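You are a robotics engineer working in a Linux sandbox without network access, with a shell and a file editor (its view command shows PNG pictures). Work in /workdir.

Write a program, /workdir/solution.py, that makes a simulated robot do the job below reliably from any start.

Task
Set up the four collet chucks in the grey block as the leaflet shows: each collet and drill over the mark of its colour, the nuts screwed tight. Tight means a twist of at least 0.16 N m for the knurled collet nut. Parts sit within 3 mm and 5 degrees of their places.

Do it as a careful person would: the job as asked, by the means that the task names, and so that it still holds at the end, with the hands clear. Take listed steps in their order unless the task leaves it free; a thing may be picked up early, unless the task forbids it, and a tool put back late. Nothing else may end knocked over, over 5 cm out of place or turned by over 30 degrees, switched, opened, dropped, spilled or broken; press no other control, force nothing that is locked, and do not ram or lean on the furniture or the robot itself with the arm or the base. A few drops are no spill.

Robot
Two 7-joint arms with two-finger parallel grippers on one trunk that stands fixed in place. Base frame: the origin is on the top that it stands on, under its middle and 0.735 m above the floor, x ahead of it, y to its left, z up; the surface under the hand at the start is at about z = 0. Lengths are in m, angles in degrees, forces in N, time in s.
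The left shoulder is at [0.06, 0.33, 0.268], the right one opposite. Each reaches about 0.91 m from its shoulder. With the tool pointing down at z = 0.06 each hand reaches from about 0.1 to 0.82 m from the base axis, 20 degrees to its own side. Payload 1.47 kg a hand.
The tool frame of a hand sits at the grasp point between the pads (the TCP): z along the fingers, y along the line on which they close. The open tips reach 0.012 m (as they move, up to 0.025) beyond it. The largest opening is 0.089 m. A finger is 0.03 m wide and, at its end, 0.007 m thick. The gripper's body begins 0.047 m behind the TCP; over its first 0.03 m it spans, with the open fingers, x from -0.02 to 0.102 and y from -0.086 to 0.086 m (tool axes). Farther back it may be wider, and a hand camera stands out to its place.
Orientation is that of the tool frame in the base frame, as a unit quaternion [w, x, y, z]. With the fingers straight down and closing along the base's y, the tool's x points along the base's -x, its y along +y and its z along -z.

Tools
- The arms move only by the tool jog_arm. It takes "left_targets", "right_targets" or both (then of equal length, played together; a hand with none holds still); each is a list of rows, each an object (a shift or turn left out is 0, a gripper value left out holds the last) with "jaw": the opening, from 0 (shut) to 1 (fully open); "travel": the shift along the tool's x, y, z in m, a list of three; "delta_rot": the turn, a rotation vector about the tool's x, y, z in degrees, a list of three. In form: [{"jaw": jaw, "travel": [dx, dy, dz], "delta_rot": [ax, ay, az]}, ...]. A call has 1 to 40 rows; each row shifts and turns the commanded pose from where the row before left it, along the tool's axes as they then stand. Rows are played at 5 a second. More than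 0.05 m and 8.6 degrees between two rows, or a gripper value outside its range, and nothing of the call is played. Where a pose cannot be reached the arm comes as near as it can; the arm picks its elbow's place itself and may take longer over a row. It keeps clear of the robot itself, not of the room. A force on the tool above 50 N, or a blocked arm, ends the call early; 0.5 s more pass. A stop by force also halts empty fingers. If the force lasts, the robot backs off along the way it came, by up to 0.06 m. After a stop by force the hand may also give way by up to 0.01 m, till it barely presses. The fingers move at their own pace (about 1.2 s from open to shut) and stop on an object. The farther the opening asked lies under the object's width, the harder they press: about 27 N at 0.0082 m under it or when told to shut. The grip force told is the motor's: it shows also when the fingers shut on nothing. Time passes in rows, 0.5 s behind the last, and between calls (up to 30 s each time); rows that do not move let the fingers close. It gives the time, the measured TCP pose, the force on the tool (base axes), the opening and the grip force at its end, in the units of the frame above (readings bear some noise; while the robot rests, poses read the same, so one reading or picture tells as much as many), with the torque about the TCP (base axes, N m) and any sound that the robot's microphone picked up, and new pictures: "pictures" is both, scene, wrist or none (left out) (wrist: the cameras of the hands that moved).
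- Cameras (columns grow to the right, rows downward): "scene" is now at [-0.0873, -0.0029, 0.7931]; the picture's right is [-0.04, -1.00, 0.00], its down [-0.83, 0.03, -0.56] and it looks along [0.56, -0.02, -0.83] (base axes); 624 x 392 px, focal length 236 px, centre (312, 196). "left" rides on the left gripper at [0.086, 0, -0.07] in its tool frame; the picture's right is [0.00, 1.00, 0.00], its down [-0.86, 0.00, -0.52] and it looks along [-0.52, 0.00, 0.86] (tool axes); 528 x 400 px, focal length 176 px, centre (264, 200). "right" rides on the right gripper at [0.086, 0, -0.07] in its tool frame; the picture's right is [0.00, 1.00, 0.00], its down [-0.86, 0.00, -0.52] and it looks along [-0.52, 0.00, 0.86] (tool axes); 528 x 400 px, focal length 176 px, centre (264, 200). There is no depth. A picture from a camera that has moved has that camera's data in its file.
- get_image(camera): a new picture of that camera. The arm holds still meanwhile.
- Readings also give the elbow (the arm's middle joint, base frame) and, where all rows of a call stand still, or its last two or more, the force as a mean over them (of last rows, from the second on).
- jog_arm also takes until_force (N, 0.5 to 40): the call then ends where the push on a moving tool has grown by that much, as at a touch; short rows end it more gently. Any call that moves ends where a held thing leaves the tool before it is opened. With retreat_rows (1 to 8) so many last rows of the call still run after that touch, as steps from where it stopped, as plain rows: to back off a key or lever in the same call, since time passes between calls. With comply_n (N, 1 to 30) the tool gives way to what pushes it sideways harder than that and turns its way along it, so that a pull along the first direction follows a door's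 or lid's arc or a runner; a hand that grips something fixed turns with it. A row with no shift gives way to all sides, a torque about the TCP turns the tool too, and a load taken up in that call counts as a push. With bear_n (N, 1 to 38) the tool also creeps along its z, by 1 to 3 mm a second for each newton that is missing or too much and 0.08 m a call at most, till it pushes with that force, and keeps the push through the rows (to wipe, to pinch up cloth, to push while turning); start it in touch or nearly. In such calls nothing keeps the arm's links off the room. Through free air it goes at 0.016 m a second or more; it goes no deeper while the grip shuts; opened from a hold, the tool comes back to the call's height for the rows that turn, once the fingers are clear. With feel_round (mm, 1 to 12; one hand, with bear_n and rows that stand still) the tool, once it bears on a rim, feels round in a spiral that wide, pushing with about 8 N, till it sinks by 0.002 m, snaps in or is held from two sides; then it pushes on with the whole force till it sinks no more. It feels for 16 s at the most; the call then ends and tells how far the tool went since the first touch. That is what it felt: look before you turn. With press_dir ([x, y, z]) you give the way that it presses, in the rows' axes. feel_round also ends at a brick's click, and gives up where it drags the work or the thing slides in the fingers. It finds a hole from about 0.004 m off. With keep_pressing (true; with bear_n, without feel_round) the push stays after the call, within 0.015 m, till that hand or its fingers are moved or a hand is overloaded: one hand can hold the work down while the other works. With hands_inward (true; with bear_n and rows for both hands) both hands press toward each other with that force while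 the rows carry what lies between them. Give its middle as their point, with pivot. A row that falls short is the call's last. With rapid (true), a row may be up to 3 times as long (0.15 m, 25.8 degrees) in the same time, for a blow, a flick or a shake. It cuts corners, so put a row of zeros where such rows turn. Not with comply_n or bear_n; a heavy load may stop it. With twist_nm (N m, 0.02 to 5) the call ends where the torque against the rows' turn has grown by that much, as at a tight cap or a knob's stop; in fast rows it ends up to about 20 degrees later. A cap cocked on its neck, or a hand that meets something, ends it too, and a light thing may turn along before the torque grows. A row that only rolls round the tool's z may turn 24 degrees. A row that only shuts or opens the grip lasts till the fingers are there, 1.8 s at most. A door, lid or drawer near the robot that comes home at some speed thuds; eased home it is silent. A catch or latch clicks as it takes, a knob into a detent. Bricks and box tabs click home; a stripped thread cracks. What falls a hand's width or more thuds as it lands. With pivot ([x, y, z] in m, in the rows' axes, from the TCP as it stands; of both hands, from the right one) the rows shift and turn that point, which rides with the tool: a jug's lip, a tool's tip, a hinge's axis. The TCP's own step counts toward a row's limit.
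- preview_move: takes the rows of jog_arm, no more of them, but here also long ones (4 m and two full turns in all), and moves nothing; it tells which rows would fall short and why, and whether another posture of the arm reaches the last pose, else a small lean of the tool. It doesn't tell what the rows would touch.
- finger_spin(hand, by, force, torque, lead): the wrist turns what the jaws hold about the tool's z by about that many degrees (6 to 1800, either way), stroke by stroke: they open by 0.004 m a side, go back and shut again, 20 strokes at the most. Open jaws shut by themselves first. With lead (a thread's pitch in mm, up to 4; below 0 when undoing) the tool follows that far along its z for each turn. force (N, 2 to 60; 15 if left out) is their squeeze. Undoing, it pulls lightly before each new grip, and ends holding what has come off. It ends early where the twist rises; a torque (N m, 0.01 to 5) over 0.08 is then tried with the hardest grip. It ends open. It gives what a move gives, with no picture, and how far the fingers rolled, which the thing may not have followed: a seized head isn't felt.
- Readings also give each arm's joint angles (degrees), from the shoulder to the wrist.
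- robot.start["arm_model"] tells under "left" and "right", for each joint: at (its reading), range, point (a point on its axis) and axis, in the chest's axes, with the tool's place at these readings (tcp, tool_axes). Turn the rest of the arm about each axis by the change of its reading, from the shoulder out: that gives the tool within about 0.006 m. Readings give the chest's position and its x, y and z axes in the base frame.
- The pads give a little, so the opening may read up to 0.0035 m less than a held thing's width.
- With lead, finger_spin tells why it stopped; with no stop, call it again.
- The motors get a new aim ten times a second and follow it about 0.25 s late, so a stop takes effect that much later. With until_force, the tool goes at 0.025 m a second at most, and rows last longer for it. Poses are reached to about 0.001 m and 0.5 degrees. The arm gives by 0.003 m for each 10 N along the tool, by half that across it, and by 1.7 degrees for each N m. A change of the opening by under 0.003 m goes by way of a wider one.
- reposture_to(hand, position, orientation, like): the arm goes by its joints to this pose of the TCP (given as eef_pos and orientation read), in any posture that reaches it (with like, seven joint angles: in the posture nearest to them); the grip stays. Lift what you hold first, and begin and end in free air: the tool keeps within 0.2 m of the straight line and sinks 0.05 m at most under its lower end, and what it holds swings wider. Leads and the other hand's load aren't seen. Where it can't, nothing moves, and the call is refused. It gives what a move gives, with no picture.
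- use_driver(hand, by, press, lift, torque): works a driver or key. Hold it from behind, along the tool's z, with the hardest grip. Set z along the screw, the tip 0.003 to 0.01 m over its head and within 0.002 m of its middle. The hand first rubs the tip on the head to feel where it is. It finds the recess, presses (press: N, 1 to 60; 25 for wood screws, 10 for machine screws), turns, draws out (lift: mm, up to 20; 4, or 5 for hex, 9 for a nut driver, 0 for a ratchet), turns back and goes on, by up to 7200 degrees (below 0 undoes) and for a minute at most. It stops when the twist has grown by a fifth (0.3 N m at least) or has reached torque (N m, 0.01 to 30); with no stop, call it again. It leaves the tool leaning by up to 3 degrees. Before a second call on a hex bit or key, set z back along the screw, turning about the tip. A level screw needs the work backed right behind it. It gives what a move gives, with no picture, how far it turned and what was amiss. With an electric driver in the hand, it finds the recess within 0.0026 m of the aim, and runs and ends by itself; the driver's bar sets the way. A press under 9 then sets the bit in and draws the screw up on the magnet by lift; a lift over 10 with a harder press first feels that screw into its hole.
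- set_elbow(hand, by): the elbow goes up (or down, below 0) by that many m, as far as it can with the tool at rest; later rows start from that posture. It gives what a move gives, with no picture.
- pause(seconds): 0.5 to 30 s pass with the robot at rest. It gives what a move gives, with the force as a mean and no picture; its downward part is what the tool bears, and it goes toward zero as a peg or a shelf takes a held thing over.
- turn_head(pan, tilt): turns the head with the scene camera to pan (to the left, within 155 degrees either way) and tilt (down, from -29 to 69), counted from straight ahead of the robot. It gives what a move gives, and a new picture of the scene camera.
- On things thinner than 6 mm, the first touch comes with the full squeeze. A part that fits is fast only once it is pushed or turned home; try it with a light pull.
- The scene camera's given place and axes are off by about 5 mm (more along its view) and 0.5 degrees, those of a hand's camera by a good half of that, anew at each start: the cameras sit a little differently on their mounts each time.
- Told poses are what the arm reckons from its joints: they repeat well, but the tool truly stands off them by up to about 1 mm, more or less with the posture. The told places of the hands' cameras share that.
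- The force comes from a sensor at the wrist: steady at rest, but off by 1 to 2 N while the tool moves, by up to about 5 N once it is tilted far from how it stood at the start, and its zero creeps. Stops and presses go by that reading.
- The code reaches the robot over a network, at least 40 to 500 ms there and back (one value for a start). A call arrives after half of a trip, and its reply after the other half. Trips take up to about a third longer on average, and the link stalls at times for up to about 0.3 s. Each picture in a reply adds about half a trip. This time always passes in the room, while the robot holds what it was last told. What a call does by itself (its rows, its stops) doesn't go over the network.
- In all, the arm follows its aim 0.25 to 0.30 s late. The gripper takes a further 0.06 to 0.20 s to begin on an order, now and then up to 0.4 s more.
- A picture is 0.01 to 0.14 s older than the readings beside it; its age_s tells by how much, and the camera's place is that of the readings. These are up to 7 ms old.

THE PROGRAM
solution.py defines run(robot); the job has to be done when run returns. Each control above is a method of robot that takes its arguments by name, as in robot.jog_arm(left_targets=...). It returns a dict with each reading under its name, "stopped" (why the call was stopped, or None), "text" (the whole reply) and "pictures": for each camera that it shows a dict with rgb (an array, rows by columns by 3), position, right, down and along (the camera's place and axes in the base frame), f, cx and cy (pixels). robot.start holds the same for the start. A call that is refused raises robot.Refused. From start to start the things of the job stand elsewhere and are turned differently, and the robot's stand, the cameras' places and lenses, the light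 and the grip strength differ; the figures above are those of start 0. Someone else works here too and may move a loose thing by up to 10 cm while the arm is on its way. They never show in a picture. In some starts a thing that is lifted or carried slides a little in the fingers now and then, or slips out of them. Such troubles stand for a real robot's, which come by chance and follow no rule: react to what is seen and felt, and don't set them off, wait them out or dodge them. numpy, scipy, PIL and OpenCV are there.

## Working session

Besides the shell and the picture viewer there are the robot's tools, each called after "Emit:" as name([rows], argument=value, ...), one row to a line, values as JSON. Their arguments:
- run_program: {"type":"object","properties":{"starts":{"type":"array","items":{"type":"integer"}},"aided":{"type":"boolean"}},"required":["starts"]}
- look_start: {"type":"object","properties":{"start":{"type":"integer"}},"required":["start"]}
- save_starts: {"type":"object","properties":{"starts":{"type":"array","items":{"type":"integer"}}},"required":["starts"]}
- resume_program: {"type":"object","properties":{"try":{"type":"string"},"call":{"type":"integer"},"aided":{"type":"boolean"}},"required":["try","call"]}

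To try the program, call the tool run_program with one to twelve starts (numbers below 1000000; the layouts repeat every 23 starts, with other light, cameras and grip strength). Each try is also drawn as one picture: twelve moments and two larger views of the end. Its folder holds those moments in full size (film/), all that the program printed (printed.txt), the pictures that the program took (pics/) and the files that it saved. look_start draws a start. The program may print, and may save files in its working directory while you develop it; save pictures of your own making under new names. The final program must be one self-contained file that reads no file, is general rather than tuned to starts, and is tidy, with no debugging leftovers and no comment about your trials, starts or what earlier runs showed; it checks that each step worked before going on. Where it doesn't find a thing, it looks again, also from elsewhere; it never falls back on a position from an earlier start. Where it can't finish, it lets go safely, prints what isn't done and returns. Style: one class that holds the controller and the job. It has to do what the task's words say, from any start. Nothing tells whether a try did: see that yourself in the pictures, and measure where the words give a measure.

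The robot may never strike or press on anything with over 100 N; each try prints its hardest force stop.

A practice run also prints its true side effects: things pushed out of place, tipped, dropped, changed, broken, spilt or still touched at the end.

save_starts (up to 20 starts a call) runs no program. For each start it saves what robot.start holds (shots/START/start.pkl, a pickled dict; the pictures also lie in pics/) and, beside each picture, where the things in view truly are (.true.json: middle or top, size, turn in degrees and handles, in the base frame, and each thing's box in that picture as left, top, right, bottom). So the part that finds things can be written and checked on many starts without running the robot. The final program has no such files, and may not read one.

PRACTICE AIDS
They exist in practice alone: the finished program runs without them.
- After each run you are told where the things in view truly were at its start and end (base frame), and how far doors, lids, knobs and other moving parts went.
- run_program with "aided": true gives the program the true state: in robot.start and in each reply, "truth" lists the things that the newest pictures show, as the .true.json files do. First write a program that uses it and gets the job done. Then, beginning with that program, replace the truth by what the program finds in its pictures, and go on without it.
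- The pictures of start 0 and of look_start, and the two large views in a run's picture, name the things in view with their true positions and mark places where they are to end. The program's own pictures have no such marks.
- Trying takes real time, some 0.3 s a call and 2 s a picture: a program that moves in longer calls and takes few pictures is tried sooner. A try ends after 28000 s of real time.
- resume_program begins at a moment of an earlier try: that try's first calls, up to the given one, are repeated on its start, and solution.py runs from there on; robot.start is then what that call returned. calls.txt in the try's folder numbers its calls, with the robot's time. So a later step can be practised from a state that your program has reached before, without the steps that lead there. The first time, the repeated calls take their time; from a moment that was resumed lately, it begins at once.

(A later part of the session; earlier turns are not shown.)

```bash
cd /workdir && cat src/30_find.py
```

```text
    # ------------------------------------------------------------------ the other things

    def find_leaflet(self):
        """Finds the leaflet's stand in the scene picture, by the leaflet's white top edge and the rim of the base plate."""
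        picture = self.robot.get_image(camera="scene")["pictures"]["scene"]
        shades = np.log(cv2.GaussianBlur(np.asarray(picture["rgb"], np.float32), (0, 0), 0.6) + 10)
        axes = np.array([picture["right"], picture["down"], picture["along"]]).T
        tops = np.stack(np.meshgrid(np.arange(0.04, 0.26, 0.003), np.arange(-0.15, 0.15, 0.004), LEAFLET_TOP), -1).reshape(-1, 1, 3)

        def steps(yaw, points, across):
            sides = []
            for side in (points, points + across):
                local = (tops + side @ about("z", yaw).T - picture["position"]) @ axes
                pixels = [picture["cx"], picture["cy"]] + picture["f"] * local[..., :2] / local[..., 2:]
                sides.append(cv2.remap(shades, np.float32(pixels), None, cv2.INTER_LINEAR))
            return sides[0] - sides[1]

        def score(yaw):
            edge = np.outer(np.linspace(-0.95, 0.95, 20), [0, LEAFLET_HALF_WIDTH, 0])
            flank = np.linspace([0.01 - LEAFLET_HEEL, 0, 0], [0.07, 0, 0], 8) + [0, LEAFLET_HALF_WIDTH - 0.005, -LEAFLET_TOP]
            rims = [steps(yaw, flank * [1, side, 1], [0, 0.01 * side, 0]) for side in (-1, 1)]
            rims.append(steps(yaw, edge[::2] - [LEAFLET_HEEL - 0.006, 0, LEAFLET_TOP], [-0.012, 0, 0]))
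            return (np.clip(steps(yaw, edge, [-0.008, 0, 0]).min(axis=2), -0.03, 0.25).sum(axis=1)
                    + np.minimum(np.linalg.norm(np.hstack(rims), axis=2), 0.25).sum(axis=1))

        yaw = max(np.arange(-20, 20, 0.8), key=lambda yaw: score(yaw).max())
        self.note("leaflet", score(yaw).max())
        if score(yaw).max() > 6:
            self.leaflet = tops[score(yaw).argmax(), 0], about("z", yaw)

    def unexplained(self, view, with_block=True):
        """Which pixels show neither the gripper nor the block (or only its marks), the leaflet or a known part."""
        solids = [part["foot"] + corners @ part["axes"].T for part in self.parts for _, _, corners in shape_of(part)]
        origin, axes, _ = self.block_model(np.zeros(3))
        eye, looks = self.camera(view)
        body = np.array(list(itertools.product((-1, 1), (-1, 1), (0, 1)))) * [*BLOCK_HALF, RAIL_TOP]
        flank = (body[4:] if eye[0] > origin[0] else body[:4]) * [1, 1, 0.8]
        solids += [origin + corners @ axes.T for corners in ([body] if with_block else [flank, *(mark[2] for mark in self.marks())])]
        if self.leaflet is not None:
            face = [(t * LEAFLET_DEPTH, side * LEAFLET_HALF_WIDTH, -t * LEAFLET_TOP) for t in (0, 0.97) for side in (-1, 1)]
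            solids.append(self.leaflet[0] + np.array(face) @ self.leaflet[1].T)
        known = np.zeros(view["free"].shape, np.uint8)
        for corners in solids:
            if len(corners) <= 8:
                corners = np.concatenate([np.linspace(a, b, 20) for a, b in itertools.combinations(corners, 2)])
            corners = corners[(corners - eye) @ looks[:, 2] > 0.02]
            if len(corners):
                self.fill(known, self.project(view, corners))
        return view["free"] * (1 - cv2.dilate(known, np.ones((3, 3), np.uint8)))

    def plan_grid(self, cell):
        return np.arange(0.14, 0.72, cell), self.block[1] + np.arange(-WORK_HALF_WIDTH - 0.03, WORK_HALF_WIDTH + 0.03, cell)

    def showing_shade(self, view, name):
        """How surely each pixel shows a marking colour, bright steel or dark steel, rather than the table, a shadow or wood."""
        if name not in ("bright", "dark"):
            return self.painted(view, name.split()[-1])
        grey, grid = view["rgb"].max(axis=2), self.plan_grid(0.01)
        table = self.plan_view(view, grey, *grid, 0.0)[self.plan_view(view, self.unexplained(view), *grid, 0.0) > 0.99]
        level = np.median(table) if table.size else np.median(grey)
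        shade = 0.62 - grey / level if name == "dark" else grey / (cv2.medianBlur(np.uint8(grey / 2), 41) * 2.0 + 1) - 1.1
        return np.clip(shade / 0.17, 0, 1) * np.clip((0.3 - np.ptp(view["rgb"], axis=2) / level) / 0.12, 0, 1)

    def nearness(self, view, x, y):
        """How well a view shows a place on the table: near 1 from straight above, less from afar and aslant."""
        eye = self.camera(view)[0]
        return (0.27 ** 2 * eye[2]) ** 2 / ((x - eye[0]) ** 2 + (y - eye[1]) ** 2 + eye[2] ** 2) ** 3

    def showing(self, views, point):
        """The three views that show a point best."""
        rated = [(self.nearness(view, *point[:2]) * self.sample(view["free"], self.project(view, point[None]))[0], view)
                 for view in views]
        return [view for rating, view in sorted(rated, key=lambda pair: -pair[0])[:3] if rating > 0.08]

    def blobs(self, views, name, levels, radius, most):
        """The places, each on one of the levels, at which the views agree on an unexplained blob of a colour."""
        cell = 0.0015
        xs, ys = self.plan_grid(cell)
        images = [self.showing_shade(view, name) for view in views]
        sigma, responses = 0.6 * radius / cell, []
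        for z in levels:
            weights = [self.plan_view(view, self.unexplained(view, z < RAIL_TOP + 0.002), xs, ys, z)
                       * self.nearness(view, xs[:, None], ys) for view in views]
            total = sum(weight * self.plan_view(view, image, xs, ys, z) for weight, view, image in zip(weights, views, images))
            plan = (total / (sum(weights) + 0.1)).astype(np.float32)
            responses.append(cv2.GaussianBlur(plan, (0, 0), sigma) - cv2.GaussianBlur(plan, (0, 0), 2.2 * sigma))
        response, level = np.max(responses, axis=0), np.argmax(responses, axis=0)
        peaks = np.argwhere((response == ndimage.maximum_filter(response, 29)) & (response > 0.03))
        peaks = sorted(peaks, key=lambda peak: -response[tuple(peak)])[:most]
        self.note("blobs", name, [round(float(response[i, j]), 2) for i, j in peaks])
        return [np.array([xs[i], ys[j], levels[level[i, j]]]) for i, j in peaks]

    def slopes(self, view, name):
        """How steeply a channel falls at each pixel, along the columns and the rows."""
        if ("slopes", name) not in view:
            smooth = cv2.GaussianBlur(self.channel(view, name), (0, 0), 0.8)
            view["slopes", name] = -np.dstack(np.gradient(smooth)[::-1]) * view["free"][..., None]
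        return view["slopes", name]

    def likeness(self, views, part, shifts, ends_only=False):
        """A quick measure of how well a part's outline lies on edges, for each of the shifts."""
        scores = []
        for view in views:
            at, normals, channels = self.outline(view, shape_of(part), part["foot"], part["axes"])
            pixels = self.project(view, part["foot"] + at @ part["axes"].T + shifts[:, None]).astype(np.float32)
            counted = np.abs(normals[:, 1]) >= 0.5 * ends_only
            for name in set(channels[counted]):
                chosen = counted & (channels == name)
                slope = cv2.remap(self.slopes(view, "dark" if name == "any" else name), pixels[:, chosen], None, cv2.INTER_LINEAR)
                fall = (slope * normals[chosen]).sum(axis=2)
                scores.append(np.tanh(np.abs(fall) / 5) / (1 + ends_only) if name == "any" else np.tanh(fall / 5))
        return np.concatenate(scores, axis=1).mean(axis=1)

    def likeliest(self, views, guesses, shifts):
        """The guesses, each shifted to where it matches the views best; the best come first."""
        scores = [self.likeness(views, guess, shifts) for guess in guesses]
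        return sorted((dict(guess, foot=guess["foot"] + shifts[score.argmax()], likeness=score.max())
                       for guess, score in zip(guesses, scores)), key=lambda guess: -guess["likeness"])

    @staticmethod
    def level_shifts(spread):
        line = np.arange(-spread, spread + 0.0001, 0.0015)
        return np.array(list(itertools.product(line, line, [0.0])))

    def wrong_way_round(self, views, drill):
        """Whether a fallen drill's flutes are where its smooth shank should be; its outline hardly tells."""
        def roughness(sense):
            points = eye_catcher(drill) + np.outer(sense * np.linspace(0.011, 0.037, 20), drill["axes"][:, 2])
            shades = [self.sample(self.channel(view, "dark"), self.project(view, points)) for view in views]
            steps = [np.diff(shade[self.in_sight(view, points, [drill])]) for view, shade in zip(views, shades)]
            return np.median(np.abs(np.concatenate([*steps, [2.0]])))

        return roughness(-1) > 1.2 * roughness(1) + 0.2

    def refine(self, views, part, aside=0.01, up=None, lean=None):
        """A resting part fitted to the views, with the share and number of its outline's points that were found."""
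        def model(values):
            moved = turned(part, cv2.Rodrigues(np.radians(values[3:6]))[0], eye_catcher(part))
            return moved["foot"] + values[:3], moved["axes"] @ about("z", values[6]), None

        kind, firm = part["kind"], on_end(part) and not lean
        up, lean = up or (0.0002 if firm else 0.001), lean or (0.1 if firm else 1)
        slack = [aside, aside, up, lean, lean, 0.01 if firm else 20, 10 if kind == "chuck" else 0.01]
        for may_reverse in (kind == "drill" and not on_end(part), False):
            values, share, count = self.fit(views, shape_of(part), model, slack, (3, 2), spare=[part])
            foot, axes, _ = model(values)
            part = dict(part, foot=foot, axes=axes, share=share, count=count / len(views))
            if not (may_reverse and self.wrong_way_round(views, part)):
                break
            part = reversed_part(part)
        return dict(part, paint=max(self.paint_on(view, part) for view in views))

    def paint_on(self, view, part):
        """How much of a part's coloured piece shows its colour."""
        if not part["colour"]:
            return 1.0
        inside = np.zeros(view["free"].shape, np.uint8)
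        at, _, _ = self.outline(view, shape_of(part)[:1], part["foot"], part["axes"])
        cv2.fillPoly(inside, [self.project(view, part["foot"] + at @ part["axes"].T).round().astype(np.int32)], 1)
        return (self.painted(view, part["colour"]) * inside).sum() / max(inside.sum(), 1)

    @staticmethod
    def convincing(part):
        """Whether a fit shows a part. A fallen collet may hide its colour behind its body, or show little else."""
        least = 0.44 if part["paint"] > 0.04 else 1.0
        if part["kind"] == "collet" and not upright(part):
            if part["paint"] > 0.6 and not on_end(part):
                least = 0.29
            elif part["count"] > 28:
                least = min(least, 0.44 if on_end(part) else 0.58)
        return part["share"] > least and part["count"] > (12 if part["colour"] else 25)

    def plausible(self, views, part):
        """Whether a fallen part would lie outside the table and the known things, and is not just a mark on a rail."""
        middle, radius = eye_catcher(part)[None], shape_of(part)[0][1][:, 1].max()
        return (self.clearance(middle) > 0.4 * radius - 0.004 and corners_of(part)[:, 2].min() > -0.005
                and any(self.sample(self.unexplained(view, False), self.project(view, middle))[0] > 0.5 for view in views))

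    @staticmethod
    def attitudes(kind, colour, centre, tilts):
        """Parts with their eye-catcher at a point, at the tilts and turned every way."""
        middle, parts = eye_height(kind, colour), []
        for tilt in tilts:
            headings = range(0, 360, 5 if kind == "drill" else 12) if tilt % 180 else range(0, 180, 15 if kind == "chuck" else 180)
            for axes in (about("z", heading) @ about("x", tilt) for heading in headings):
                parts.append(new_part(kind, colour, centre - middle * axes[:, 2], axes))
        return parts

    def match_resting(self, views, kind, colour, centre, tilt, height):
        """The parts that explain a blob best, if they rest in a given way."""
        level = height + eye_height(kind, colour) * np.cos(np.radians(tilt))
        if abs(level - centre[2]) > 0.035:
            return []
        centre = self.on_level(views[0], self.project(views[0], centre), level)
        guesses = self.likeliest(views, self.attitudes(kind, colour, centre, [tilt]), self.level_shifts(0.0045 if colour else 0.015))
        return [self.refine(views, guess) for guess in guesses[:2]]

    def match_propped(self, views, kind, colour, centre):
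        """The parts that explain a blob best, at any height and tilt."""
        guesses = self.attitudes(kind, colour, centre, range(0, 181, 18))
        guesses = self.likeliest(views[:1], guesses, self.level_shifts(0.0045 if colour else 0.015))[:12]
        depths = np.outer(np.linspace(-1, 1, 15), unit(centre - self.camera(views[0])[0]))
        for step in (12, 8, 6, 4, 2):
            shifts = (0.002 * step * depths[:, None] + self.level_shifts(0.0015)).reshape(-1, 3)
            turns = [np.eye(3)] + [about(axis, sense * step * (3 if axis == "z" else 1)) for axis in "xyz" for sense in (-1, 1)]
            families = [[turned(guess, guess["axes"] @ turn @ guess["axes"].T, eye_catcher(guess)) for turn in turns] for guess in guesses]
            guesses = [self.likeliest(views, family, shifts)[0] for family in families]
            guesses = sorted(guesses, key=lambda guess: -guess["likeness"])[:max(2, step // 2)]
        return [self.refine(views, guess, up=0.01, lean=10) for guess in guesses]

    def spot(self, views, kind, colour, wanted, fallen):
        """Searches the views for standing or for fallen parts that are not known yet; the surest come first."""
        name, profile, _ = pieces(kind, colour)[0]
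        radius, found = profile[:, 1].max(), []
        rests = sorted({(0, HOLDER_FLOOR * (kind in HOLDER_MARGIN)), *RESTS[kind] * fallen})
        levels = FALLEN_LEVELS if fallen else [rests[0][1] + eye_height(kind, colour)]
        leads = [(centre, rests) for centre in self.blobs(views, name, levels, max(radius, 0.004), wanted + 3)]
        if fallen and kind == "collet":
            feet = self.blobs(views, "bright", [rests[-1][1]], 0.0095, 12)
            leads += [(foot - eye_height(kind, colour) * UP, rests[-1:]) for foot in feet]
        for centre, ways in leads:
            seeing = self.showing(views, centre)
            if len(seeing) > 1:
                matches = [part for rest in ways for part in self.match_resting(seeing, kind, colour, centre, *rest)]
                if len(ways) > 1:
                    matches += [dict(part, share=part["share"] - 0.06) for part in self.match_propped(seeing, kind, colour, centre)]
                found += [part for part in matches if not fallen or self.plausible(seeing, part)]
        self.note("spot", kind, colour, sorted([(round(float(p["share"]), 2), round(p["count"])) for p in found])[::-1][:6])
        parts = []
        for part in sorted(filter(self.convincing, found), key=lambda part: -part["share"]):
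            if all(np.linalg.norm(eye_catcher(part) - eye_catcher(other)) > 0.03 for other in parts):
                parts.append(part)
        return parts[:wanted]

    def locate(self, views, part, shifts, **slack):
        """The part as the views show it, where it is expected or off by one of the shifts, or None."""
        turns = [0] if on_end(part) else range(-15, 16, 5)
        guesses = self.likeliest(views, [turned(part, about("z", turn), eye_catcher(part)) for turn in turns], shifts)
        fits = [self.refine(views, guess, **slack) for guess in (part, *guesses[:3])]
        self.note("locate", part, fits)
        return max(filter(self.convincing, fits), key=lambda fit: fit["share"], default=None)

    def sight(self, views, part):
        """Measures a resting part anew; returns whether it still is about where it was."""
        guesses = [part, reversed_part(part)] if part["kind"] == "nut" and on_end(part) else [part]
        fits = filter(None, (self.locate(views, guess, self.level_shifts(0.0075)) for guess in guesses))
        # A nut on its head shows fewer clear edges than one that stands right.
        found = max(fits, key=lambda fit: fit["share"] - 0.1 * upright(fit), default={})
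        part.update(found)
        return bool(found)

    def shifted_hold(self, hand, slide, tilt, sway=0.0, spin=0.0, ahead=0.0, aside=0.0):
        """The held part, had it slid along its axis, tilted between the fingers, swayed toward one of them or spun."""
        part, tool = self.carried(hand), self.measured(hand)[1]
        pivot = along_part(part, (self.measured_pose(hand)[:3] - part["foot"]) @ part["axes"][:, 2] + 0.01)
        part = turned(part, cv2.Rodrigues(tool @ np.radians([sway, tilt, 0]))[0], pivot)
        return dict(part, foot=along_part(part, slide) + tool @ [ahead, aside, 0], axes=part["axes"] @ about("z", spin))

    def match_hold(self, hand, view, slides, tilts, sways):
        """The change in the hold that explains a view best, and the share of the part's outline that it explains."""
        def model(values):
            shifted = self.shifted_hold(hand, *(start + values))
            return shifted["foot"], shifted["axes"], None

        part, rated = self.held[hand], []
        for tilt, sway in itertools.product(tilts, sways):
            guess = self.shifted_hold(hand, 0, tilt, sway)
            scores = self.likeness([view], guess, np.outer(slides, guess["axes"][:, 2]), ends_only=len(sways) == 1)
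            scores -= 0.1 * np.tanh(abs(tilt) / 8) + 0.1 * np.tanh(np.abs(slides) / 0.01)
            rated.append((scores.max(), slides[scores.argmax()], tilt, sway, 0, 0, 0))
        start = np.array(max(rated)[1:])
        play = 0.0002 * abs(start[1]) + 1e-6
        slack = [0.001 + play, 4 if len(tilts) > 1 else 0.01, 0.1 * len(sways), 3 if part["kind"] == "chuck" else 0.01,
                 play, 0.0003]
        values, share, _ = self.fit([view], shape_of(part), model, slack, (5, 3, 3, 2, 2) if play > 0.002 else (3, 2, 2), spare=[part])
        return start + values, share

    def hold_change(self, hand, view):
        """How the held part has moved between the fingers. One view cannot tell a drill's tilt from its slide."""
        slides = np.arange(-0.055, 0.0101, 0.0005)
        if self.held[hand]["kind"] == "drill":
            likely, unlikely = (slides, [0], [0]), (slides[::2], [0], range(-21, 22, 3))
        else:
            likely, unlikely = (slides[70:], range(-24, 25), [0]), (slides[::2], range(-60, 61, 3), (-1, 0, 1))
        change, share = self.match_hold(hand, view, *likely)
        if share < 0.66:
            wider = self.match_hold(hand, view, *unlikely)
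            self.note("wider", wider[0] * [1000, 1, 1, 1, 1000, 1000], wider[1])
            if wider[1] > max(share + 0.12, 0.55):
                change, share = wider
        self.note("held", self.held[hand]["kind"], change * [1000, 1, 1, 1, 1000, 1000], share)
        return change * (share > 0.44)

    def sight_held(self, hand, view):
        """Measures anew how a part is held; returns whether it has tilted much."""
        if not self.still_holds(hand):
            raise RuntimeError("it slipped out of the fingers")
        part = self.held[hand]
        slide, tilt, sway, spin, ahead, _ = self.hold_change(hand, view)
        slipped = abs(slide) > 0.0015 or abs(tilt) > 2
        part.update(self.shifted_hold(hand, slide * slipped, tilt * slipped, 0, spin, ahead * slipped))
        self.take_hold(hand, part)
        if max(abs(tilt), abs(sway)) > 5:
            part["stood at"] = None
        if abs(sway) > 5:
            raise RuntimeError("it hangs askew from the fingertips")
        return abs(tilt) > 5

    def in_seat(self, view, part, colour, height):
        """Looks for a part on the station of a colour, about at a height; returns it as it sits there, or None."""
        guess = dict(part, foot=np.array([*self.station_in(view, colour), height]), axes=about("z", self.block[2] + 90))
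        return self.locate([view], guess, np.outer(np.arange(-0.004, 0.03, 0.001), UP), aside=0.0002, up=0.005)

    def missing(self):
        """How many parts of each kind and colour are unaccounted for."""
        counts = {("chuck", None): 4, ("nut", None): 4, **{pair: 1 for pair in itertools.product(("collet", "drill"), COLOURS)}}
        for part in self.parts:
            counts[part["kind"], part["colour"]] -= 1
        return {pair: count for pair, count in counts.items() if count > 0}

    def forget(self, part):
        self.parts = [other for other in self.parts if other["identity"] is not part["identity"]]
        self.last_seen = part["foot"][:2]

    def take_stock(self, views, fallen):
        """Checks the loose parts against the views and searches these for the missing ones, also for fallen ones if asked."""
        for part in list(self.parts):
            seeing = self.showing(views, eye_catcher(part))
            if not part["station"] and len(seeing) > 1 and self.nearness(seeing[0], *part["foot"][:2]) > 0.4:
                if not self.sight(seeing, part):
                    self.forget(part)
        for (kind, colour), count in self.missing().items():
            self.add_found(kind, self.spot(views, kind, colour, count, fallen and not colour))
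        for (kind, colour), count in self.missing().items():
            if fallen and colour:
                self.add_found(kind, self.spot(views, kind, colour, count, fallen))

    def add_found(self, kind, found):
        """Notes parts of a kind. The holder of the chucks or drills is taken to be the box round those in it."""
        def in_holder(part):
            return (part["kind"] == kind and upright(part) and not part["station"]
                    and abs(part["foot"][2] - HOLDER_FLOOR) < 0.002)

        self.parts += found
        if kind in HOLDER_MARGIN and any(map(in_holder, found)):
            feet = [part["foot"][:2] for part in filter(in_holder, self.parts)]
            centre, size, yaw = cv2.minAreaRect(np.float32(feet) * 1000)
            half = np.array(size) / 2000 + HOLDER_MARGIN[kind]
            self.fixtures[kind, len(self.fixtures)] = (np.array(centre) / 1000, yaw, half, 0, HOLDER_TOP)

    def look_down(self, x, y):
        """A view from over a place on the table as a list, which is empty if no hand can get there."""
        hand = "left" if y > self.block[1] else "right"
        poses = [[x, y, z, 180, lean] for lean in (0, -15) for z in (0.17, 0.21)]
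        pose = self.best_pose(hand, poses, FULL_GAP, enough=0.03, least=0.025)
        if pose is None:
            return []
        self.use(hand)
        self.travel(hand, pose, gap=FULL_GAP)
        return [self.look(hand)]

    def survey(self, hand):
        """Views of the table on a hand's side of the block."""
        offsets = [0.02, 0.14, 0.26, 0.37] if hand == "left" else [-0.10, -0.22, -0.33]
        places = [(0.51, offset) for offset in offsets] + [(0.38, offset) for offset in offsets[:0:-1]]
        return [view for x, offset in places for view in self.look_down(x, self.block[1] + offset)]

    def search(self, kind, colour):
        """Looks for a part from more and more places, beginning where something was last seen."""
        places = [(x, self.block[1] + offset) for x in (0.35, 0.46, 0.57) for offset in np.arange(-0.34, 0.40, 0.103)]
        places.sort(key=lambda place: np.hypot(*(np.subtract(place, self.last_seen))))
        views = []
        for first in range(0, len(places), 4):
            if first == 4:
                self.park_both()
                self.find_leaflet()
            for x, y in sorted(places[first:first + 4], key=lambda place: place[1]):
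                views += self.look_down(x, y)
            self.take_stock(views, fallen=True)
            if self.loose(kind, colour) and (first or (kind, None) not in self.missing()):
                return
        self.attempts[kind, colour] += 5
        raise RuntimeError("it was not found")
```

```bash
cd /workdir && head -c 29000 src/40_job.py
```

```text
    # ------------------------------------------------------------------ taking a part

    def loose(self, kind, colour):
        return [part for part in self.parts if part["kind"] == kind and part["colour"] in (None, colour) and not part["station"]]

    def placed(self, kind, colour):
        return next((part for part in self.parts if part["kind"] == kind and part["station"] == colour), None)

    def may_work_at(self, hand, pose):
        """Whether fingertips and wrist keep away from the other, parked hand and from the ends of the table."""
        tip, wrist = SIDE[hand] * (pose[1] - self.block[1] - np.array([0, HAND_LENGTH]) * tool_axes(*pose[3:])[1, 2])
        return min(tip, wrist) > -0.18 and max(tip, wrist - 0.04) < WORK_HALF_WIDTH + 0.04 * SIDE[hand]

    def strain(self, hand, pose):
        """Grows as the upper arm comes down, and steeply as it nears the leaflet."""
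        joints = self.posture(hand, np.asarray(pose, float))
        return 4 * max(0.0, joints[1] - 28) + 8000 * max(0.0, 0.022 - self.arm_room(hand, joints))

    def awkwardness(self, hand, pose, yaw=180.0):
        return abs(pose[3] - yaw) + self.strain(hand, pose)

    def handiest(self, places, lean):
        """Both hands, first the one that reaches some places with less strain."""
        return sorted(SIDE, key=lambda hand: max(self.strain(hand, [x, y, 0.06, 180, lean]) - SIDE[hand] * y for x, y in places))

    def grasp_at(self, hand, part, height, yaw, lean):
        """The pose with the pads over a part's axis, as far as what the part rests on allows."""
        tip, easy = along_part(part, height), self.easy_yaw(hand, part["foot"])
        if not upright(part):
            axis, along = part["axes"][:, 2], tool_axes(yaw, lean)[:, 2]
            tip += max(0.0, 0.008 - HALF_PAD * abs(along @ axis)) * unit(along - (along @ axis) * axis)
            floor = max(corners_of(part)[:, 2].min(), 0.0) + (-0.001 if part["kind"] == "drill" else 0.0015)
            tip[2] = max(tip[2], floor + HALF_PAD * abs(np.sin(np.radians(lean))))
        return np.array([*tip, easy + wrapped(yaw - easy), lean])

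    def standing_grasps(self, hand, part):
        """The ways to take a standing part, best first."""
        kind = part["kind"]
        turn = wrapped(self.block[2] + 90 - heading_of(part["axes"][:, 0]), 180) if kind == "chuck" else 0.0
        best_yaw = 180 - 10 * SIDE[hand] - turn / 2

        def in_view(pose):
            eye = pose[:3] + tool_axes(*pose[3:]) @ (CAMERA - TIP)
            return self.clearance(np.linspace(eye_catcher(part), eye, 40)[7:], [part]) > 0.004

        poses = [self.grasp_at(hand, part, GRIP_HEIGHT[kind], yaw, lean)
                 for yaw in range(0, 360, 10) for lean in LEANS[kind]]
        return sorted(filter(in_view, poses), key=lambda pose: self.awkwardness(hand, pose, best_yaw) - 4 * pose[4])

    def fallen_grasps(self, hand, part, detour_count):
        """The ways to take a fallen part that need a given number of detours, best first."""
        kind, axis, poses = part["kind"], part["axes"][:, 2], []
        yaws = range(0, 360, 15) if on_end(part) else [heading_of(axis), heading_of(-axis)]
        for yaw, lean in itertools.product(yaws, range(-39, MOST_LEAN, 3)):
            slant = slant_of(axis @ tool_axes(yaw, lean))
            if max(detours(kind, slant + error) for error in (-2, 2)) == detour_count:
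                poses += [self.grasp_at(hand, part, height, yaw, lean) for height in grip_heights(kind, slant)]
        if kind == "collet" and not on_end(part):
            # Pads that only reach its taper squeeze a collet out.
            poses = [pose for pose in poses if (pose[:3] - eye_catcher(part)) @ tool_axes(*pose[3:])[:, 2] > 0.004]
        return sorted(poses, key=lambda pose: abs(pose[4]) + 0.1 * abs(pose[3] - 180) + self.strain(hand, pose))

    def choose_grasp(self, hand, part, detour_counts=(0, 1, 2), without=None, **room):
        """The most direct grasp that has not failed and that there is room for, also if another part were gone."""
        for count in [0] if upright(part) else detour_counts:
            poses = self.standing_grasps(hand, part) if upright(part) else self.fallen_grasps(hand, part, count)
            poses = [pose for pose in poses if self.may_work_at(hand, pose)
                     and all(np.abs(wrapped(pose[3:] - failed[3:], 180)).max() > 24 for failed in part["failed grasps"])]
            pose = self.best_pose(hand, poses, OPENING[part["kind"]], spare=[part, without], **room)
            if pose is not None:
                return pose
        return None

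    def choose_hand(self, part, colour, without=None):
        """The hand that can best take a part to the station of a colour, or None."""
        hands = self.handiest([part["foot"][:2], self.station(colour)], LEANS[part["kind"]][0])
        return next((hand for count, hand in itertools.product(range(1 if upright(part) else 3), hands)
                     if self.choose_grasp(hand, part, [count], without) is not None), None)

    def come_round(self, hand, part):
        """Brings the open fingers round a part, following it if it has been moved a little."""
        for _ in range(4):
            pose = self.choose_grasp(hand, part)
            if pose is None:
                raise RuntimeError("there is no room to take it")
            hover = corners_of(part)[:, 2].max() + 0.018 + HALF_PAD * abs(np.sin(np.radians(pose[4])))
            self.travel(hand, at_height(pose, hover), gap=OPENING[part["kind"]])
            for lowered in (False, True):
                before = dict(part)
                if not self.sight([self.look(hand)], part):
                    self.forget(part)
                    raise RuntimeError("it is no longer where it was seen")
                turn = 0.0 if on_end(part) else wrapped(heading_of(part["axes"][:, 2]) - heading_of(before["axes"][:, 2]))
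                shift = (part["foot"] + about("z", turn) @ (pose[:3] - before["foot"]) - pose[:3])[:2]
                if np.linalg.norm(shift) > 0.004 or abs(turn) > 10 or upright(part) != upright(before):
                    break
                pose = pose + [*shift, 0, turn, 0]
                if np.linalg.norm(shift) > 0.0004 or abs(turn) > 1:
                    self.move(hand, at_height(pose, self.pose[hand][2]))
                if lowered:
                    return
                if self.lower(hand, pose[2], 4, step=0.005) > pose[2] + 0.0035:
                    part["failed grasps"].append(pose)
                    break
            self.move(hand, at_height(self.pose[hand], hover), step=0.015)
        raise RuntimeError("the fingers did not get round it")

    def pick(self, hand, part):
        self.use(hand)
        self.come_round(hand, part)
        narrowest = width_of(part) if upright(part) else min(width_of(part), SHANK_WIDTH)
        if not narrowest - 0.0035 < self.set_gap(hand, 0) < width_of(part) + 0.0035:
            self.set_gap(hand, OPENING[part["kind"]])
            self.forget(part)
            raise RuntimeError("the fingers did not close on it")
        part["stood at"] = self.pose[hand] if upright(part) else None
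        self.take_hold(hand, part)
        self.move(hand, raised(self.pose[hand], 0.04), step=0.012)
        if part["kind"] == "chuck" and not upright(part):
            # A chuck is heavy enough to droop between the fingers.
            lifted = raised(self.pose[hand], 0.05)
            self.move(hand, lifted, np.append(lifted[:4], min(lifted[4], 0)), step=0.012)
            self.sight_held(hand, self.look(hand))

    def take_hold(self, hand, part):
        """Notes how a part sits between the fingers, which bring its axis into their middle plane."""
        tip, tool = self.measured_pose(hand)[:3], self.measured(hand)[1]
        axes = tool.T @ part["axes"]
        squared = cv2.Rodrigues(np.cross(axes[:, 2], unit(axes[:, 2] * [1, 0, 1])))[0]
        part["grip"] = new_part(part["kind"], part["colour"], tool.T @ (part["foot"] - tip) * [1, 0, 1], squared @ axes)
        self.held[hand] = part

    def carried(self, hand, pose=None):
        """A copy of the held part, where it is with the hand as it stands or in a pose."""
        part, pose = self.held[hand], pose if pose is None else np.asarray(pose, float)
        tip, tool = (self.measured_pose(hand)[:3], self.measured(hand)[1]) if pose is None else (pose[:3], tool_axes(*pose[3:]))
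        return dict(part, foot=tip + tool @ part["grip"]["foot"], axes=tool @ part["grip"]["axes"])

    def slant(self, hand):
        return slant_of(self.held[hand]["grip"]["axes"][:, 2])

    def still_holds(self, hand):
        return self.gap(hand) > 0.4 * width_of(self.held[hand])

    def let_go(self, hand):
        """Opens the fingers and lifts them off the part, which is returned as it was left."""
        part = self.held[hand]
        part.update(self.carried(hand))
        self.set_gap(hand, OPENING[part["kind"]])
        self.held[hand] = None
        self.move(hand, raised(self.pose[hand], 0.03), step=0.015)
        return part

    def put_down(self, hand, pose):
        self.travel(hand, raised(pose, 0.08))
        self.lower(hand, min(pose[2] - 0.006, 0.015), 4)
        part = self.let_go(hand)
        if part["stood at"] is None:
            part.update(settled(part))
        self.last_seen = part["foot"][:2]

    def open_space(self, part, shift=0.0):
        """How far a part, if shifted, is from other things; near the table's far edge there is counted to be none."""
        corners = corners_of(part) + shift
        return self.clearance(corners, [part]) if corners[:, 0].max() < self.block[0] + WORK_DEPTH else -1.0

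    def free_spot(self, hand):
        """The pose that puts the held part on the table where it can be taken better than it is held now."""
        kind = self.held[hand]["kind"]
        spots = [self.block[:2] + [x, SIDE[hand] * y] for x in np.arange(-0.04, 0.17, 0.025) for y in np.arange(-0.09, 0.38, 0.03)]
        spots.sort(key=lambda spot: np.hypot(*(spot - self.pose[hand][:2])))
        for lean, margin in itertools.product(resting_leans(kind, self.slant(hand))[:1], (0.04, 0.02, 0.01)):
            height = -corners_of(self.carried(hand, [0, 0, 0, 0, lean]))[:, 2].min()
            for spot, turn in itertools.product(spots, (0, -80, 80)):
                pose = np.array([*spot, height, self.easy_yaw(hand, spot) + turn, lean])
                part = settled(self.carried(hand, pose))
                if (self.open_space(part) > margin and self.may_work_at(hand, pose)
                        and self.best_pose(hand, [pose], OPENING[kind], least=0.008) is not None):
                    grasp = self.choose_grasp(hand, part, [int(tilt_of(part) > 170)], enough=margin / 2, least=margin / 2)
                    if grasp is not None and self.strain(hand, grasp) < 2 / margin:
                        return pose
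        raise RuntimeError("there is no free spot to put it on")

    def drag(self, part):
        """Rolls or slides a hemmed-in part toward the open, with shut fingertips resting on it; returns whether it could."""
        crest, top, points = eye_catcher(part)[:2], prisms_of(part)[0][-1], self.hand_points(0)
        ways = [about("z", heading)[:, 0] for heading in range(0, 360, 15)]
        rated = [([self.open_space(part, far * way) for far in (0, 0.008, 0.016)], way) for way in ways]
        for rooms, way in sorted(rated, key=lambda pair: -pair[0][-1]):
            if min(rooms) < rooms[0] - 0.002:
                continue
            for ahead, hand, turn in itertools.product((-0.01, 0, 0.01), self.handiest([crest], 0), (0, 180)):
                easy = self.easy_yaw(hand, crest)
                start, end = (np.array([*(crest + far * way[:2]), top, easy + wrapped(heading_of(way) + turn - easy), 0])
                              for far in (ahead, 0.028 - ahead))
                if all(self.may_work_at(hand, pose) and self.reaches(hand, pose) and self.room(pose, points, [part]) > 0.001
                       for pose in (start, end)):
                    self.use(hand)
                    self.travel(hand, raised(start, 0.02), gap=0.001)
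                    self.lower(hand, top - 0.004, 3, step=0.0015)
                    self.move(hand, raised(self.pose[hand], -0.002))
                    self.note("drag", self.pose[hand] * 1000, top * 1000, self.force(hand))
                    self.move(hand, at_height(end, self.pose[hand][2]), step=0.003, until_force=15)
                    self.note("drag", self.pose[hand] * 1000, top * 1000, self.force(hand))
                    self.move(hand, raised(self.pose[hand], 0.04), step=0.012)
                    self.forget(part)
                    return True
        return False

    # ------------------------------------------------------------------ setting a part in

    def holding(self, hand, foot, yaw):
        """The pose that holds the part upright with its foot at a point."""
        lean = self.slant(hand)
        return np.array([*(foot - self.carried(hand, [0, 0, 0, yaw, lean])["foot"]), yaw, lean])

    def flats_along_rails(self, hand, yaw):
        """The nearest yaw at which the held chuck's flats lie along the rails."""
        chuck = self.carried(hand, self.holding(hand, np.zeros(3), yaw))
        return yaw + wrapped(self.block[2] + 90 - heading_of(chuck["axes"][:, 0]), 180)

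    def seating_yaw(self, hand, colour):
        kind = self.held[hand]["kind"]
        yaws = [self.flats_along_rails(hand, yaw) for yaw in (90, 270)] if kind == "chuck" else range(90, 271, 10)
        poses = [self.holding(hand, [*self.station(colour), SEAT[kind]], yaw) for yaw in yaws]
        pose = self.best_pose(hand, sorted(poses, key=lambda pose: self.awkwardness(hand, pose)), OPENING[kind], enough=0.004)
        if pose is None:
            raise RuntimeError("there is no room to set it in")
        return pose[3]

    def lane_to(self, hand, goal):
        """Poses that take a load low over the open table before the block, instead of over the work."""
        (x, y, z), lane = self.pose[hand][:3], self.block[0] + LANE_OFFSET
        corner = max(x, lane), self.block[1] + np.clip(y - self.block[1], -LANE_HALF_LENGTH, LANE_HALF_LENGTH)
        poses = [np.array([*place, z, *goal[3:]]) for place in np.linspace(corner, (lane, goal[1]), 9)]
        poses = list(itertools.takewhile(lambda pose: self.reaches(hand, pose, margin=0.02), poses))
        return poses[:1] * bool(x < lane - 0.025) + poses[-1:]

    def line_up(self, hand, colour, entry):
        """Brings the held part over a station; returns the hand's yaw and the station's place as seen from there."""
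        height = entry + HEADROOM[self.held[hand]["kind"]]
        for again in range(3):
            goal = self.holding(hand, [*self.station(colour), height], self.seating_yaw(hand, colour))
            self.travel(hand, goal, via=() if again else self.lane_to(hand, goal))
            view = self.look(hand)
            if not self.sight_held(hand, view):
                break
        return goal[3], self.station_in(view, colour)

    def insert(self, hand, colour):
        """Lowers the held part into its seat, feeling round for it if need be; returns whether it was felt to bottom."""
        kind = self.held[hand]["kind"]
        entry = {"chuck": RAIL_TOP, "nut": SEAT["drill"] + DRILL_LENGTH[colour]}.get(kind, RIM[kind])
        yaw, place = self.line_up(hand, colour, entry)
        yaw = self.flats_along_rails(hand, yaw) if kind == "chuck" else yaw
        offsets, turns, above = list(PECKS), list(WIGGLES), entry + 0.006
        while offsets and turns:
            aim = place + about("z", yaw)[:2, :2] @ offsets[0]
            over = self.holding(hand, [*aim, above], yaw + turns[0])
            if over[2] > self.pose[hand][2]:
                self.move(hand, at_height(self.pose[hand], over[2]), step=0.006)
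            self.move(hand, at_height(over, self.pose[hand][2]), step=0.004, turn=2)
            self.lower(hand, over[2] - above + SEAT[kind] - 0.008, PUSH[kind])
            if not self.still_holds(hand):
                raise RuntimeError("it slipped out of the fingers")
            if self.carried(hand)["foot"][2] > DEEP[kind]:
                self.sight_held(hand, self.look(hand))
            height = self.carried(hand)["foot"][2]
            self.note("lowered", kind, colour, offsets[0] * 1000, turns[0], height * 1000, self.force(hand))
            if height < SEAT[kind] - 0.006:
                break
            if height < DEEP[kind]:
                return abs(height - SEAT[kind]) < 0.0015
            if kind == "chuck" and height < 0.016:
                turns, above = turns[1:], 0.016
            else:
                offsets, above = offsets[1:], max(height, RIM[kind]) + 0.004
        if kind == "drill":
            self.held[hand]["stood at"] = None
        raise RuntimeError("it did not go into its seat")

    def check_seat(self, hand, part, colour):
        """Looks whether a part that was let go has sunk into its seat."""
        self.forget(part)
        seat = SEAT[part["kind"]]
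        found = self.in_seat(self.look(hand), part, colour, seat)
        for yaw in (180, 180 - 50 * SIDE[hand]):
            if not found:
                self.travel(hand, [*self.station(colour) + [0.02, 0], 0.2, yaw, 0], gap=FULL_GAP)
                found = self.in_seat(self.look(hand), part, colour, seat)
        if found:
            part.update(found)
            self.parts.append(part)
        if not found or found["foot"][2] > seat + 0.0028:
            raise RuntimeError("it does not sit in its seat")

    def set_in(self, hand, colour):
        """Sets the held part in, and makes sure by feel or by sight that it sits in its seat."""
        try:
            bottomed = self.insert(hand, colour)
        except RuntimeError:
            if self.still_holds(hand) or np.hypot(*(self.pose[hand][:2] - self.station(colour))) > 0.02:
                raise
            bottomed = False
        part = self.let_go(hand)
        if not bottomed or part["stood at"] is None:
            self.check_seat(hand, part, colour)
        part.update(station=colour, foot=np.array([*self.station(colour), SEAT[part["kind"]]]), axes=about("z", self.block[2] + 90))

    def bring(self, kind, colour):
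        """Takes a part to the station of a colour or, if that takes several steps, does the next of them."""
        def can_wait(part):
            return upright(part) and all(np.hypot(*(part["foot"][:2] - self.station(mark))) > 0.04 for mark in COLOURS)

        parts = sorted(self.loose(kind, colour), key=lambda part: (can_wait(part), -part["foot"][1]))
        for part in parts:
            hand = self.choose_hand(part, colour)
            if hand:
                self.pick(hand, part)
                if part["stood at"] is None and detours(kind, self.slant(hand)):
                    return self.put_down(hand, self.free_spot(hand))
                return self.set_in(hand, colour)
        for part, other in itertools.product(parts, self.parts):
            if other["kind"] in ("collet", "nut") and not other["station"] and 0 < np.linalg.norm(other["foot"] - part["foot"]) < 0.13:
                hand = self.choose_hand(part, colour, without=other) and self.choose_hand(other, colour)
                if hand:
                    self.pick(hand, other)
                    return self.put_down(hand, self.free_spot(hand))
        self.last_seen = parts[0]["foot"][:2]
        parts[0]["failed grasps"].clear()
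        if upright(parts[0]) or not self.drag(parts[0]):
            self.attempts[kind, colour] += 3
            raise RuntimeError("there is no room to take it")

    def set_all(self, kind):
        """One step of the leaflet: a part of a kind goes to each station that is ready for it."""
        def hemmed_in(colour):
            parts = self.loose(kind, colour)
            return bool(parts) and all(self.choose_grasp(hand, part, least=0.006) is None
                                       for part in parts for hand in SIDE)

        below = KINDS[:KINDS.index(kind)]
        while True:
            colours = [colour for colour in self.order if all(self.placed(other, colour) for other in below)
                       and not self.placed(kind, colour) and self.attempts[kind, colour] < 12]
            if not colours:
                return
            colours.sort(key=lambda colour: self.station(colour)[1] * (1 if kind in ("collet", "drill") else -1))
            colour = min(colours, key=lambda colour: (self.attempts[kind, colour] // 4, hemmed_in(colour)))
            self.attempts[kind, colour] += 1
            try:
                if self.attempts[kind, colour] > 1 or not self.loose(kind, colour):
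                    self.search(kind, colour)
                self.bring(kind, colour)
            except self.mishaps as mishap:
                print("The %s for the %s mark: %s" % (kind, colour, mishap))
                self.recover()

    def recover(self):
        """After a mishap, leaves both hands empty and above everything."""
        for hand in SIDE:
            try:
                if self.held[hand] and self.still_holds(hand):
                    pose = self.held[hand]["stood at"]
                    self.put_down(hand, self.free_spot(hand) if pose is None else pose)
            except self.mishaps as mishap:
                print("The %s could not be put back: %s" % (self.held[hand]["kind"], mishap))
                self.lower(hand, 0.02, 4)
            if self.held[hand]:
                self.forget(self.carried(hand))
                self.held[hand] = None
            if self.state[hand + "_finger_force"] > 3:
                self.set_gap(hand, self.gap(hand) + 0.012)
            if self.pose[hand][2] < 0.19:
                self.move(hand, at_height(self.pose[hand], 0.2), step=0.02)

    # ------------------------------------------------------------------ screwing

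    def twist(self, hand, centre):
        """The torque on the hand about the vertical through a place."""
        lever = self.measured(hand)[0] - [*centre, 0.0]
        return self.state[hand + "_ft_torque"][2] + np.cross(lever, self.force(hand))[2]

    def stroke(self, hand, pose_at, first, last, pace):
        """Turns the nut between the open fingers by one stroke; returns how far it went and the twist that it took."""
        centre = pose_at(first)[:2]
        self.move(hand, pose_at(first))
        idle = self.twist(hand, centre)
        if abs(self.set_gap(hand, 0) - NUT_WIDTH) > 0.0035:
            raise RuntimeError("the fingers did not close on it")
        while self.pose[hand][3] > last + 0.5 and self.twist(hand, centre) - idle < TIGHT_TWIST:
            if self.twist(hand, centre) - idle < 0.1 and self.pose[hand][3] > last + 4:
                self.move(hand, pose_at(last), turn=pace, twist_nm=0.18)
                if self.twist(hand, centre) - idle >= 0.1 or self.pose[hand][3] < last + 0.5:
                    continue
            self.move(hand, pose_at(max(last, self.pose[hand][3] - 4)))
        loaded = self.twist(hand, centre)
        self.note("stroke", first - self.pose[hand][3], loaded - idle, self.force(hand))
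        self.set_gap(hand, SCREWING_GAP)
        return first - self.pose[hand][3], loaded - self.twist(hand, centre)

    def tighten(self, colour):
        """Screws a nut down. The drill is too long to go inside the hand, so the hand leans and swings round it."""
        nut = self.placed("nut", colour)
        hand = self.handiest([nut["foot"][:2]], SCREWING_LEAN)[0]
        points, own = self.hand_points(SCREWING_GAP), [self.placed(kind, colour) for kind in ("chuck", "collet", "nut")]

        def pose_at(yaw):
            return np.array([*nut["foot"][:2], SCREWING_HEIGHT, yaw, SCREWING_LEAN])

        def end_of_swing(sense):
            for yaw in middle + sense * np.arange(1, 71):
                pose = pose_at(yaw)
                if not self.reaches(hand, pose) or self.strain(hand, pose) > most or self.room(pose, points, own) < 0.004:
                    break
            return yaw - sense

        middle = 180 + self.block[2]
        most = self.strain(hand, pose_at(middle)) + 60
        first, last = end_of_swing(1), end_of_swing(-1)
        self.note("swing", colour, hand, first, last, most)
        if first - last < 12:
            raise RuntimeError("there is no room to turn it")
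        self.use(hand)
        self.travel(hand, pose_at(middle), gap=SCREWING_GAP)
        total, hard_strokes = 0.0, 0
        while hard_strokes < 2 and total < 1600:
            turn, twist = self.stroke(hand, pose_at, first, last, 8 if total + first - last < THREAD_TURN else 4)
            total += max(turn, 10)
            hard_strokes = hard_strokes + 1 if twist > ENOUGH_TWIST else 0
        self.move(hand, pose_at(middle))
        self.move(hand, raised(pose_at(middle), 0.045), step=0.015)
        found = self.in_seat(self.look(hand), nut, colour, TIGHT_SEAT)
        self.note("screwed", colour, total, twist)
        if hard_strokes < 2:
            raise RuntimeError("it did not come tight")
        if total < 0.8 * THREAD_TURN and not (found and found["foot"][2] < TIGHT_SEAT + 0.002):
            raise RuntimeError("it jammed before it was down")
        self.tight.add(colour)

    def tighten_all(self):
        for colour in sorted(self.order, key=lambda colour: self.station(colour)[1]) * 2:
            if self.placed("nut", colour) and colour not in self.tight:
                try:
                    self.tighten(colour)
                except self.mishaps as mishap:
                    print("The nut at the %s mark: %s" % (colour, mishap))
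                    self.recover()

    # ------------------------------------------------------------------ the job

    def get_bearings(self):
        self.unwind()
        self.find_leaflet()
        self.find_block()
        views = []
        for hand in SIDE:
            self.use(hand)
            self.calibrate(hand)
            views += self.survey(hand)
        self.take_stock(views, fallen=False)

    def report(self):
        undone = ["the %s at the %s mark is not set" % pair for pair in itertools.product(KINDS, COLOURS) if not self.placed(*pair)]
        undone += ["the nut at the %s mark is not tight" % colour for colour in COLOURS if colour not in self.tight]
        print("Not done: " + "; ".join(undone) + "." if undone else "All four chucks are set up and their nuts are tight.")

    def run(self):
        try:
            self.get_bearings()
            for _ in range(2):
                self.attempts.clear()
                for kind in KINDS:
                    self.set_all(kind)
            self.tighten_all()
            self.park_both()
        except self.mishaps as mishap:
            print("Stopped: %s" % mishap)
        self.report()
```

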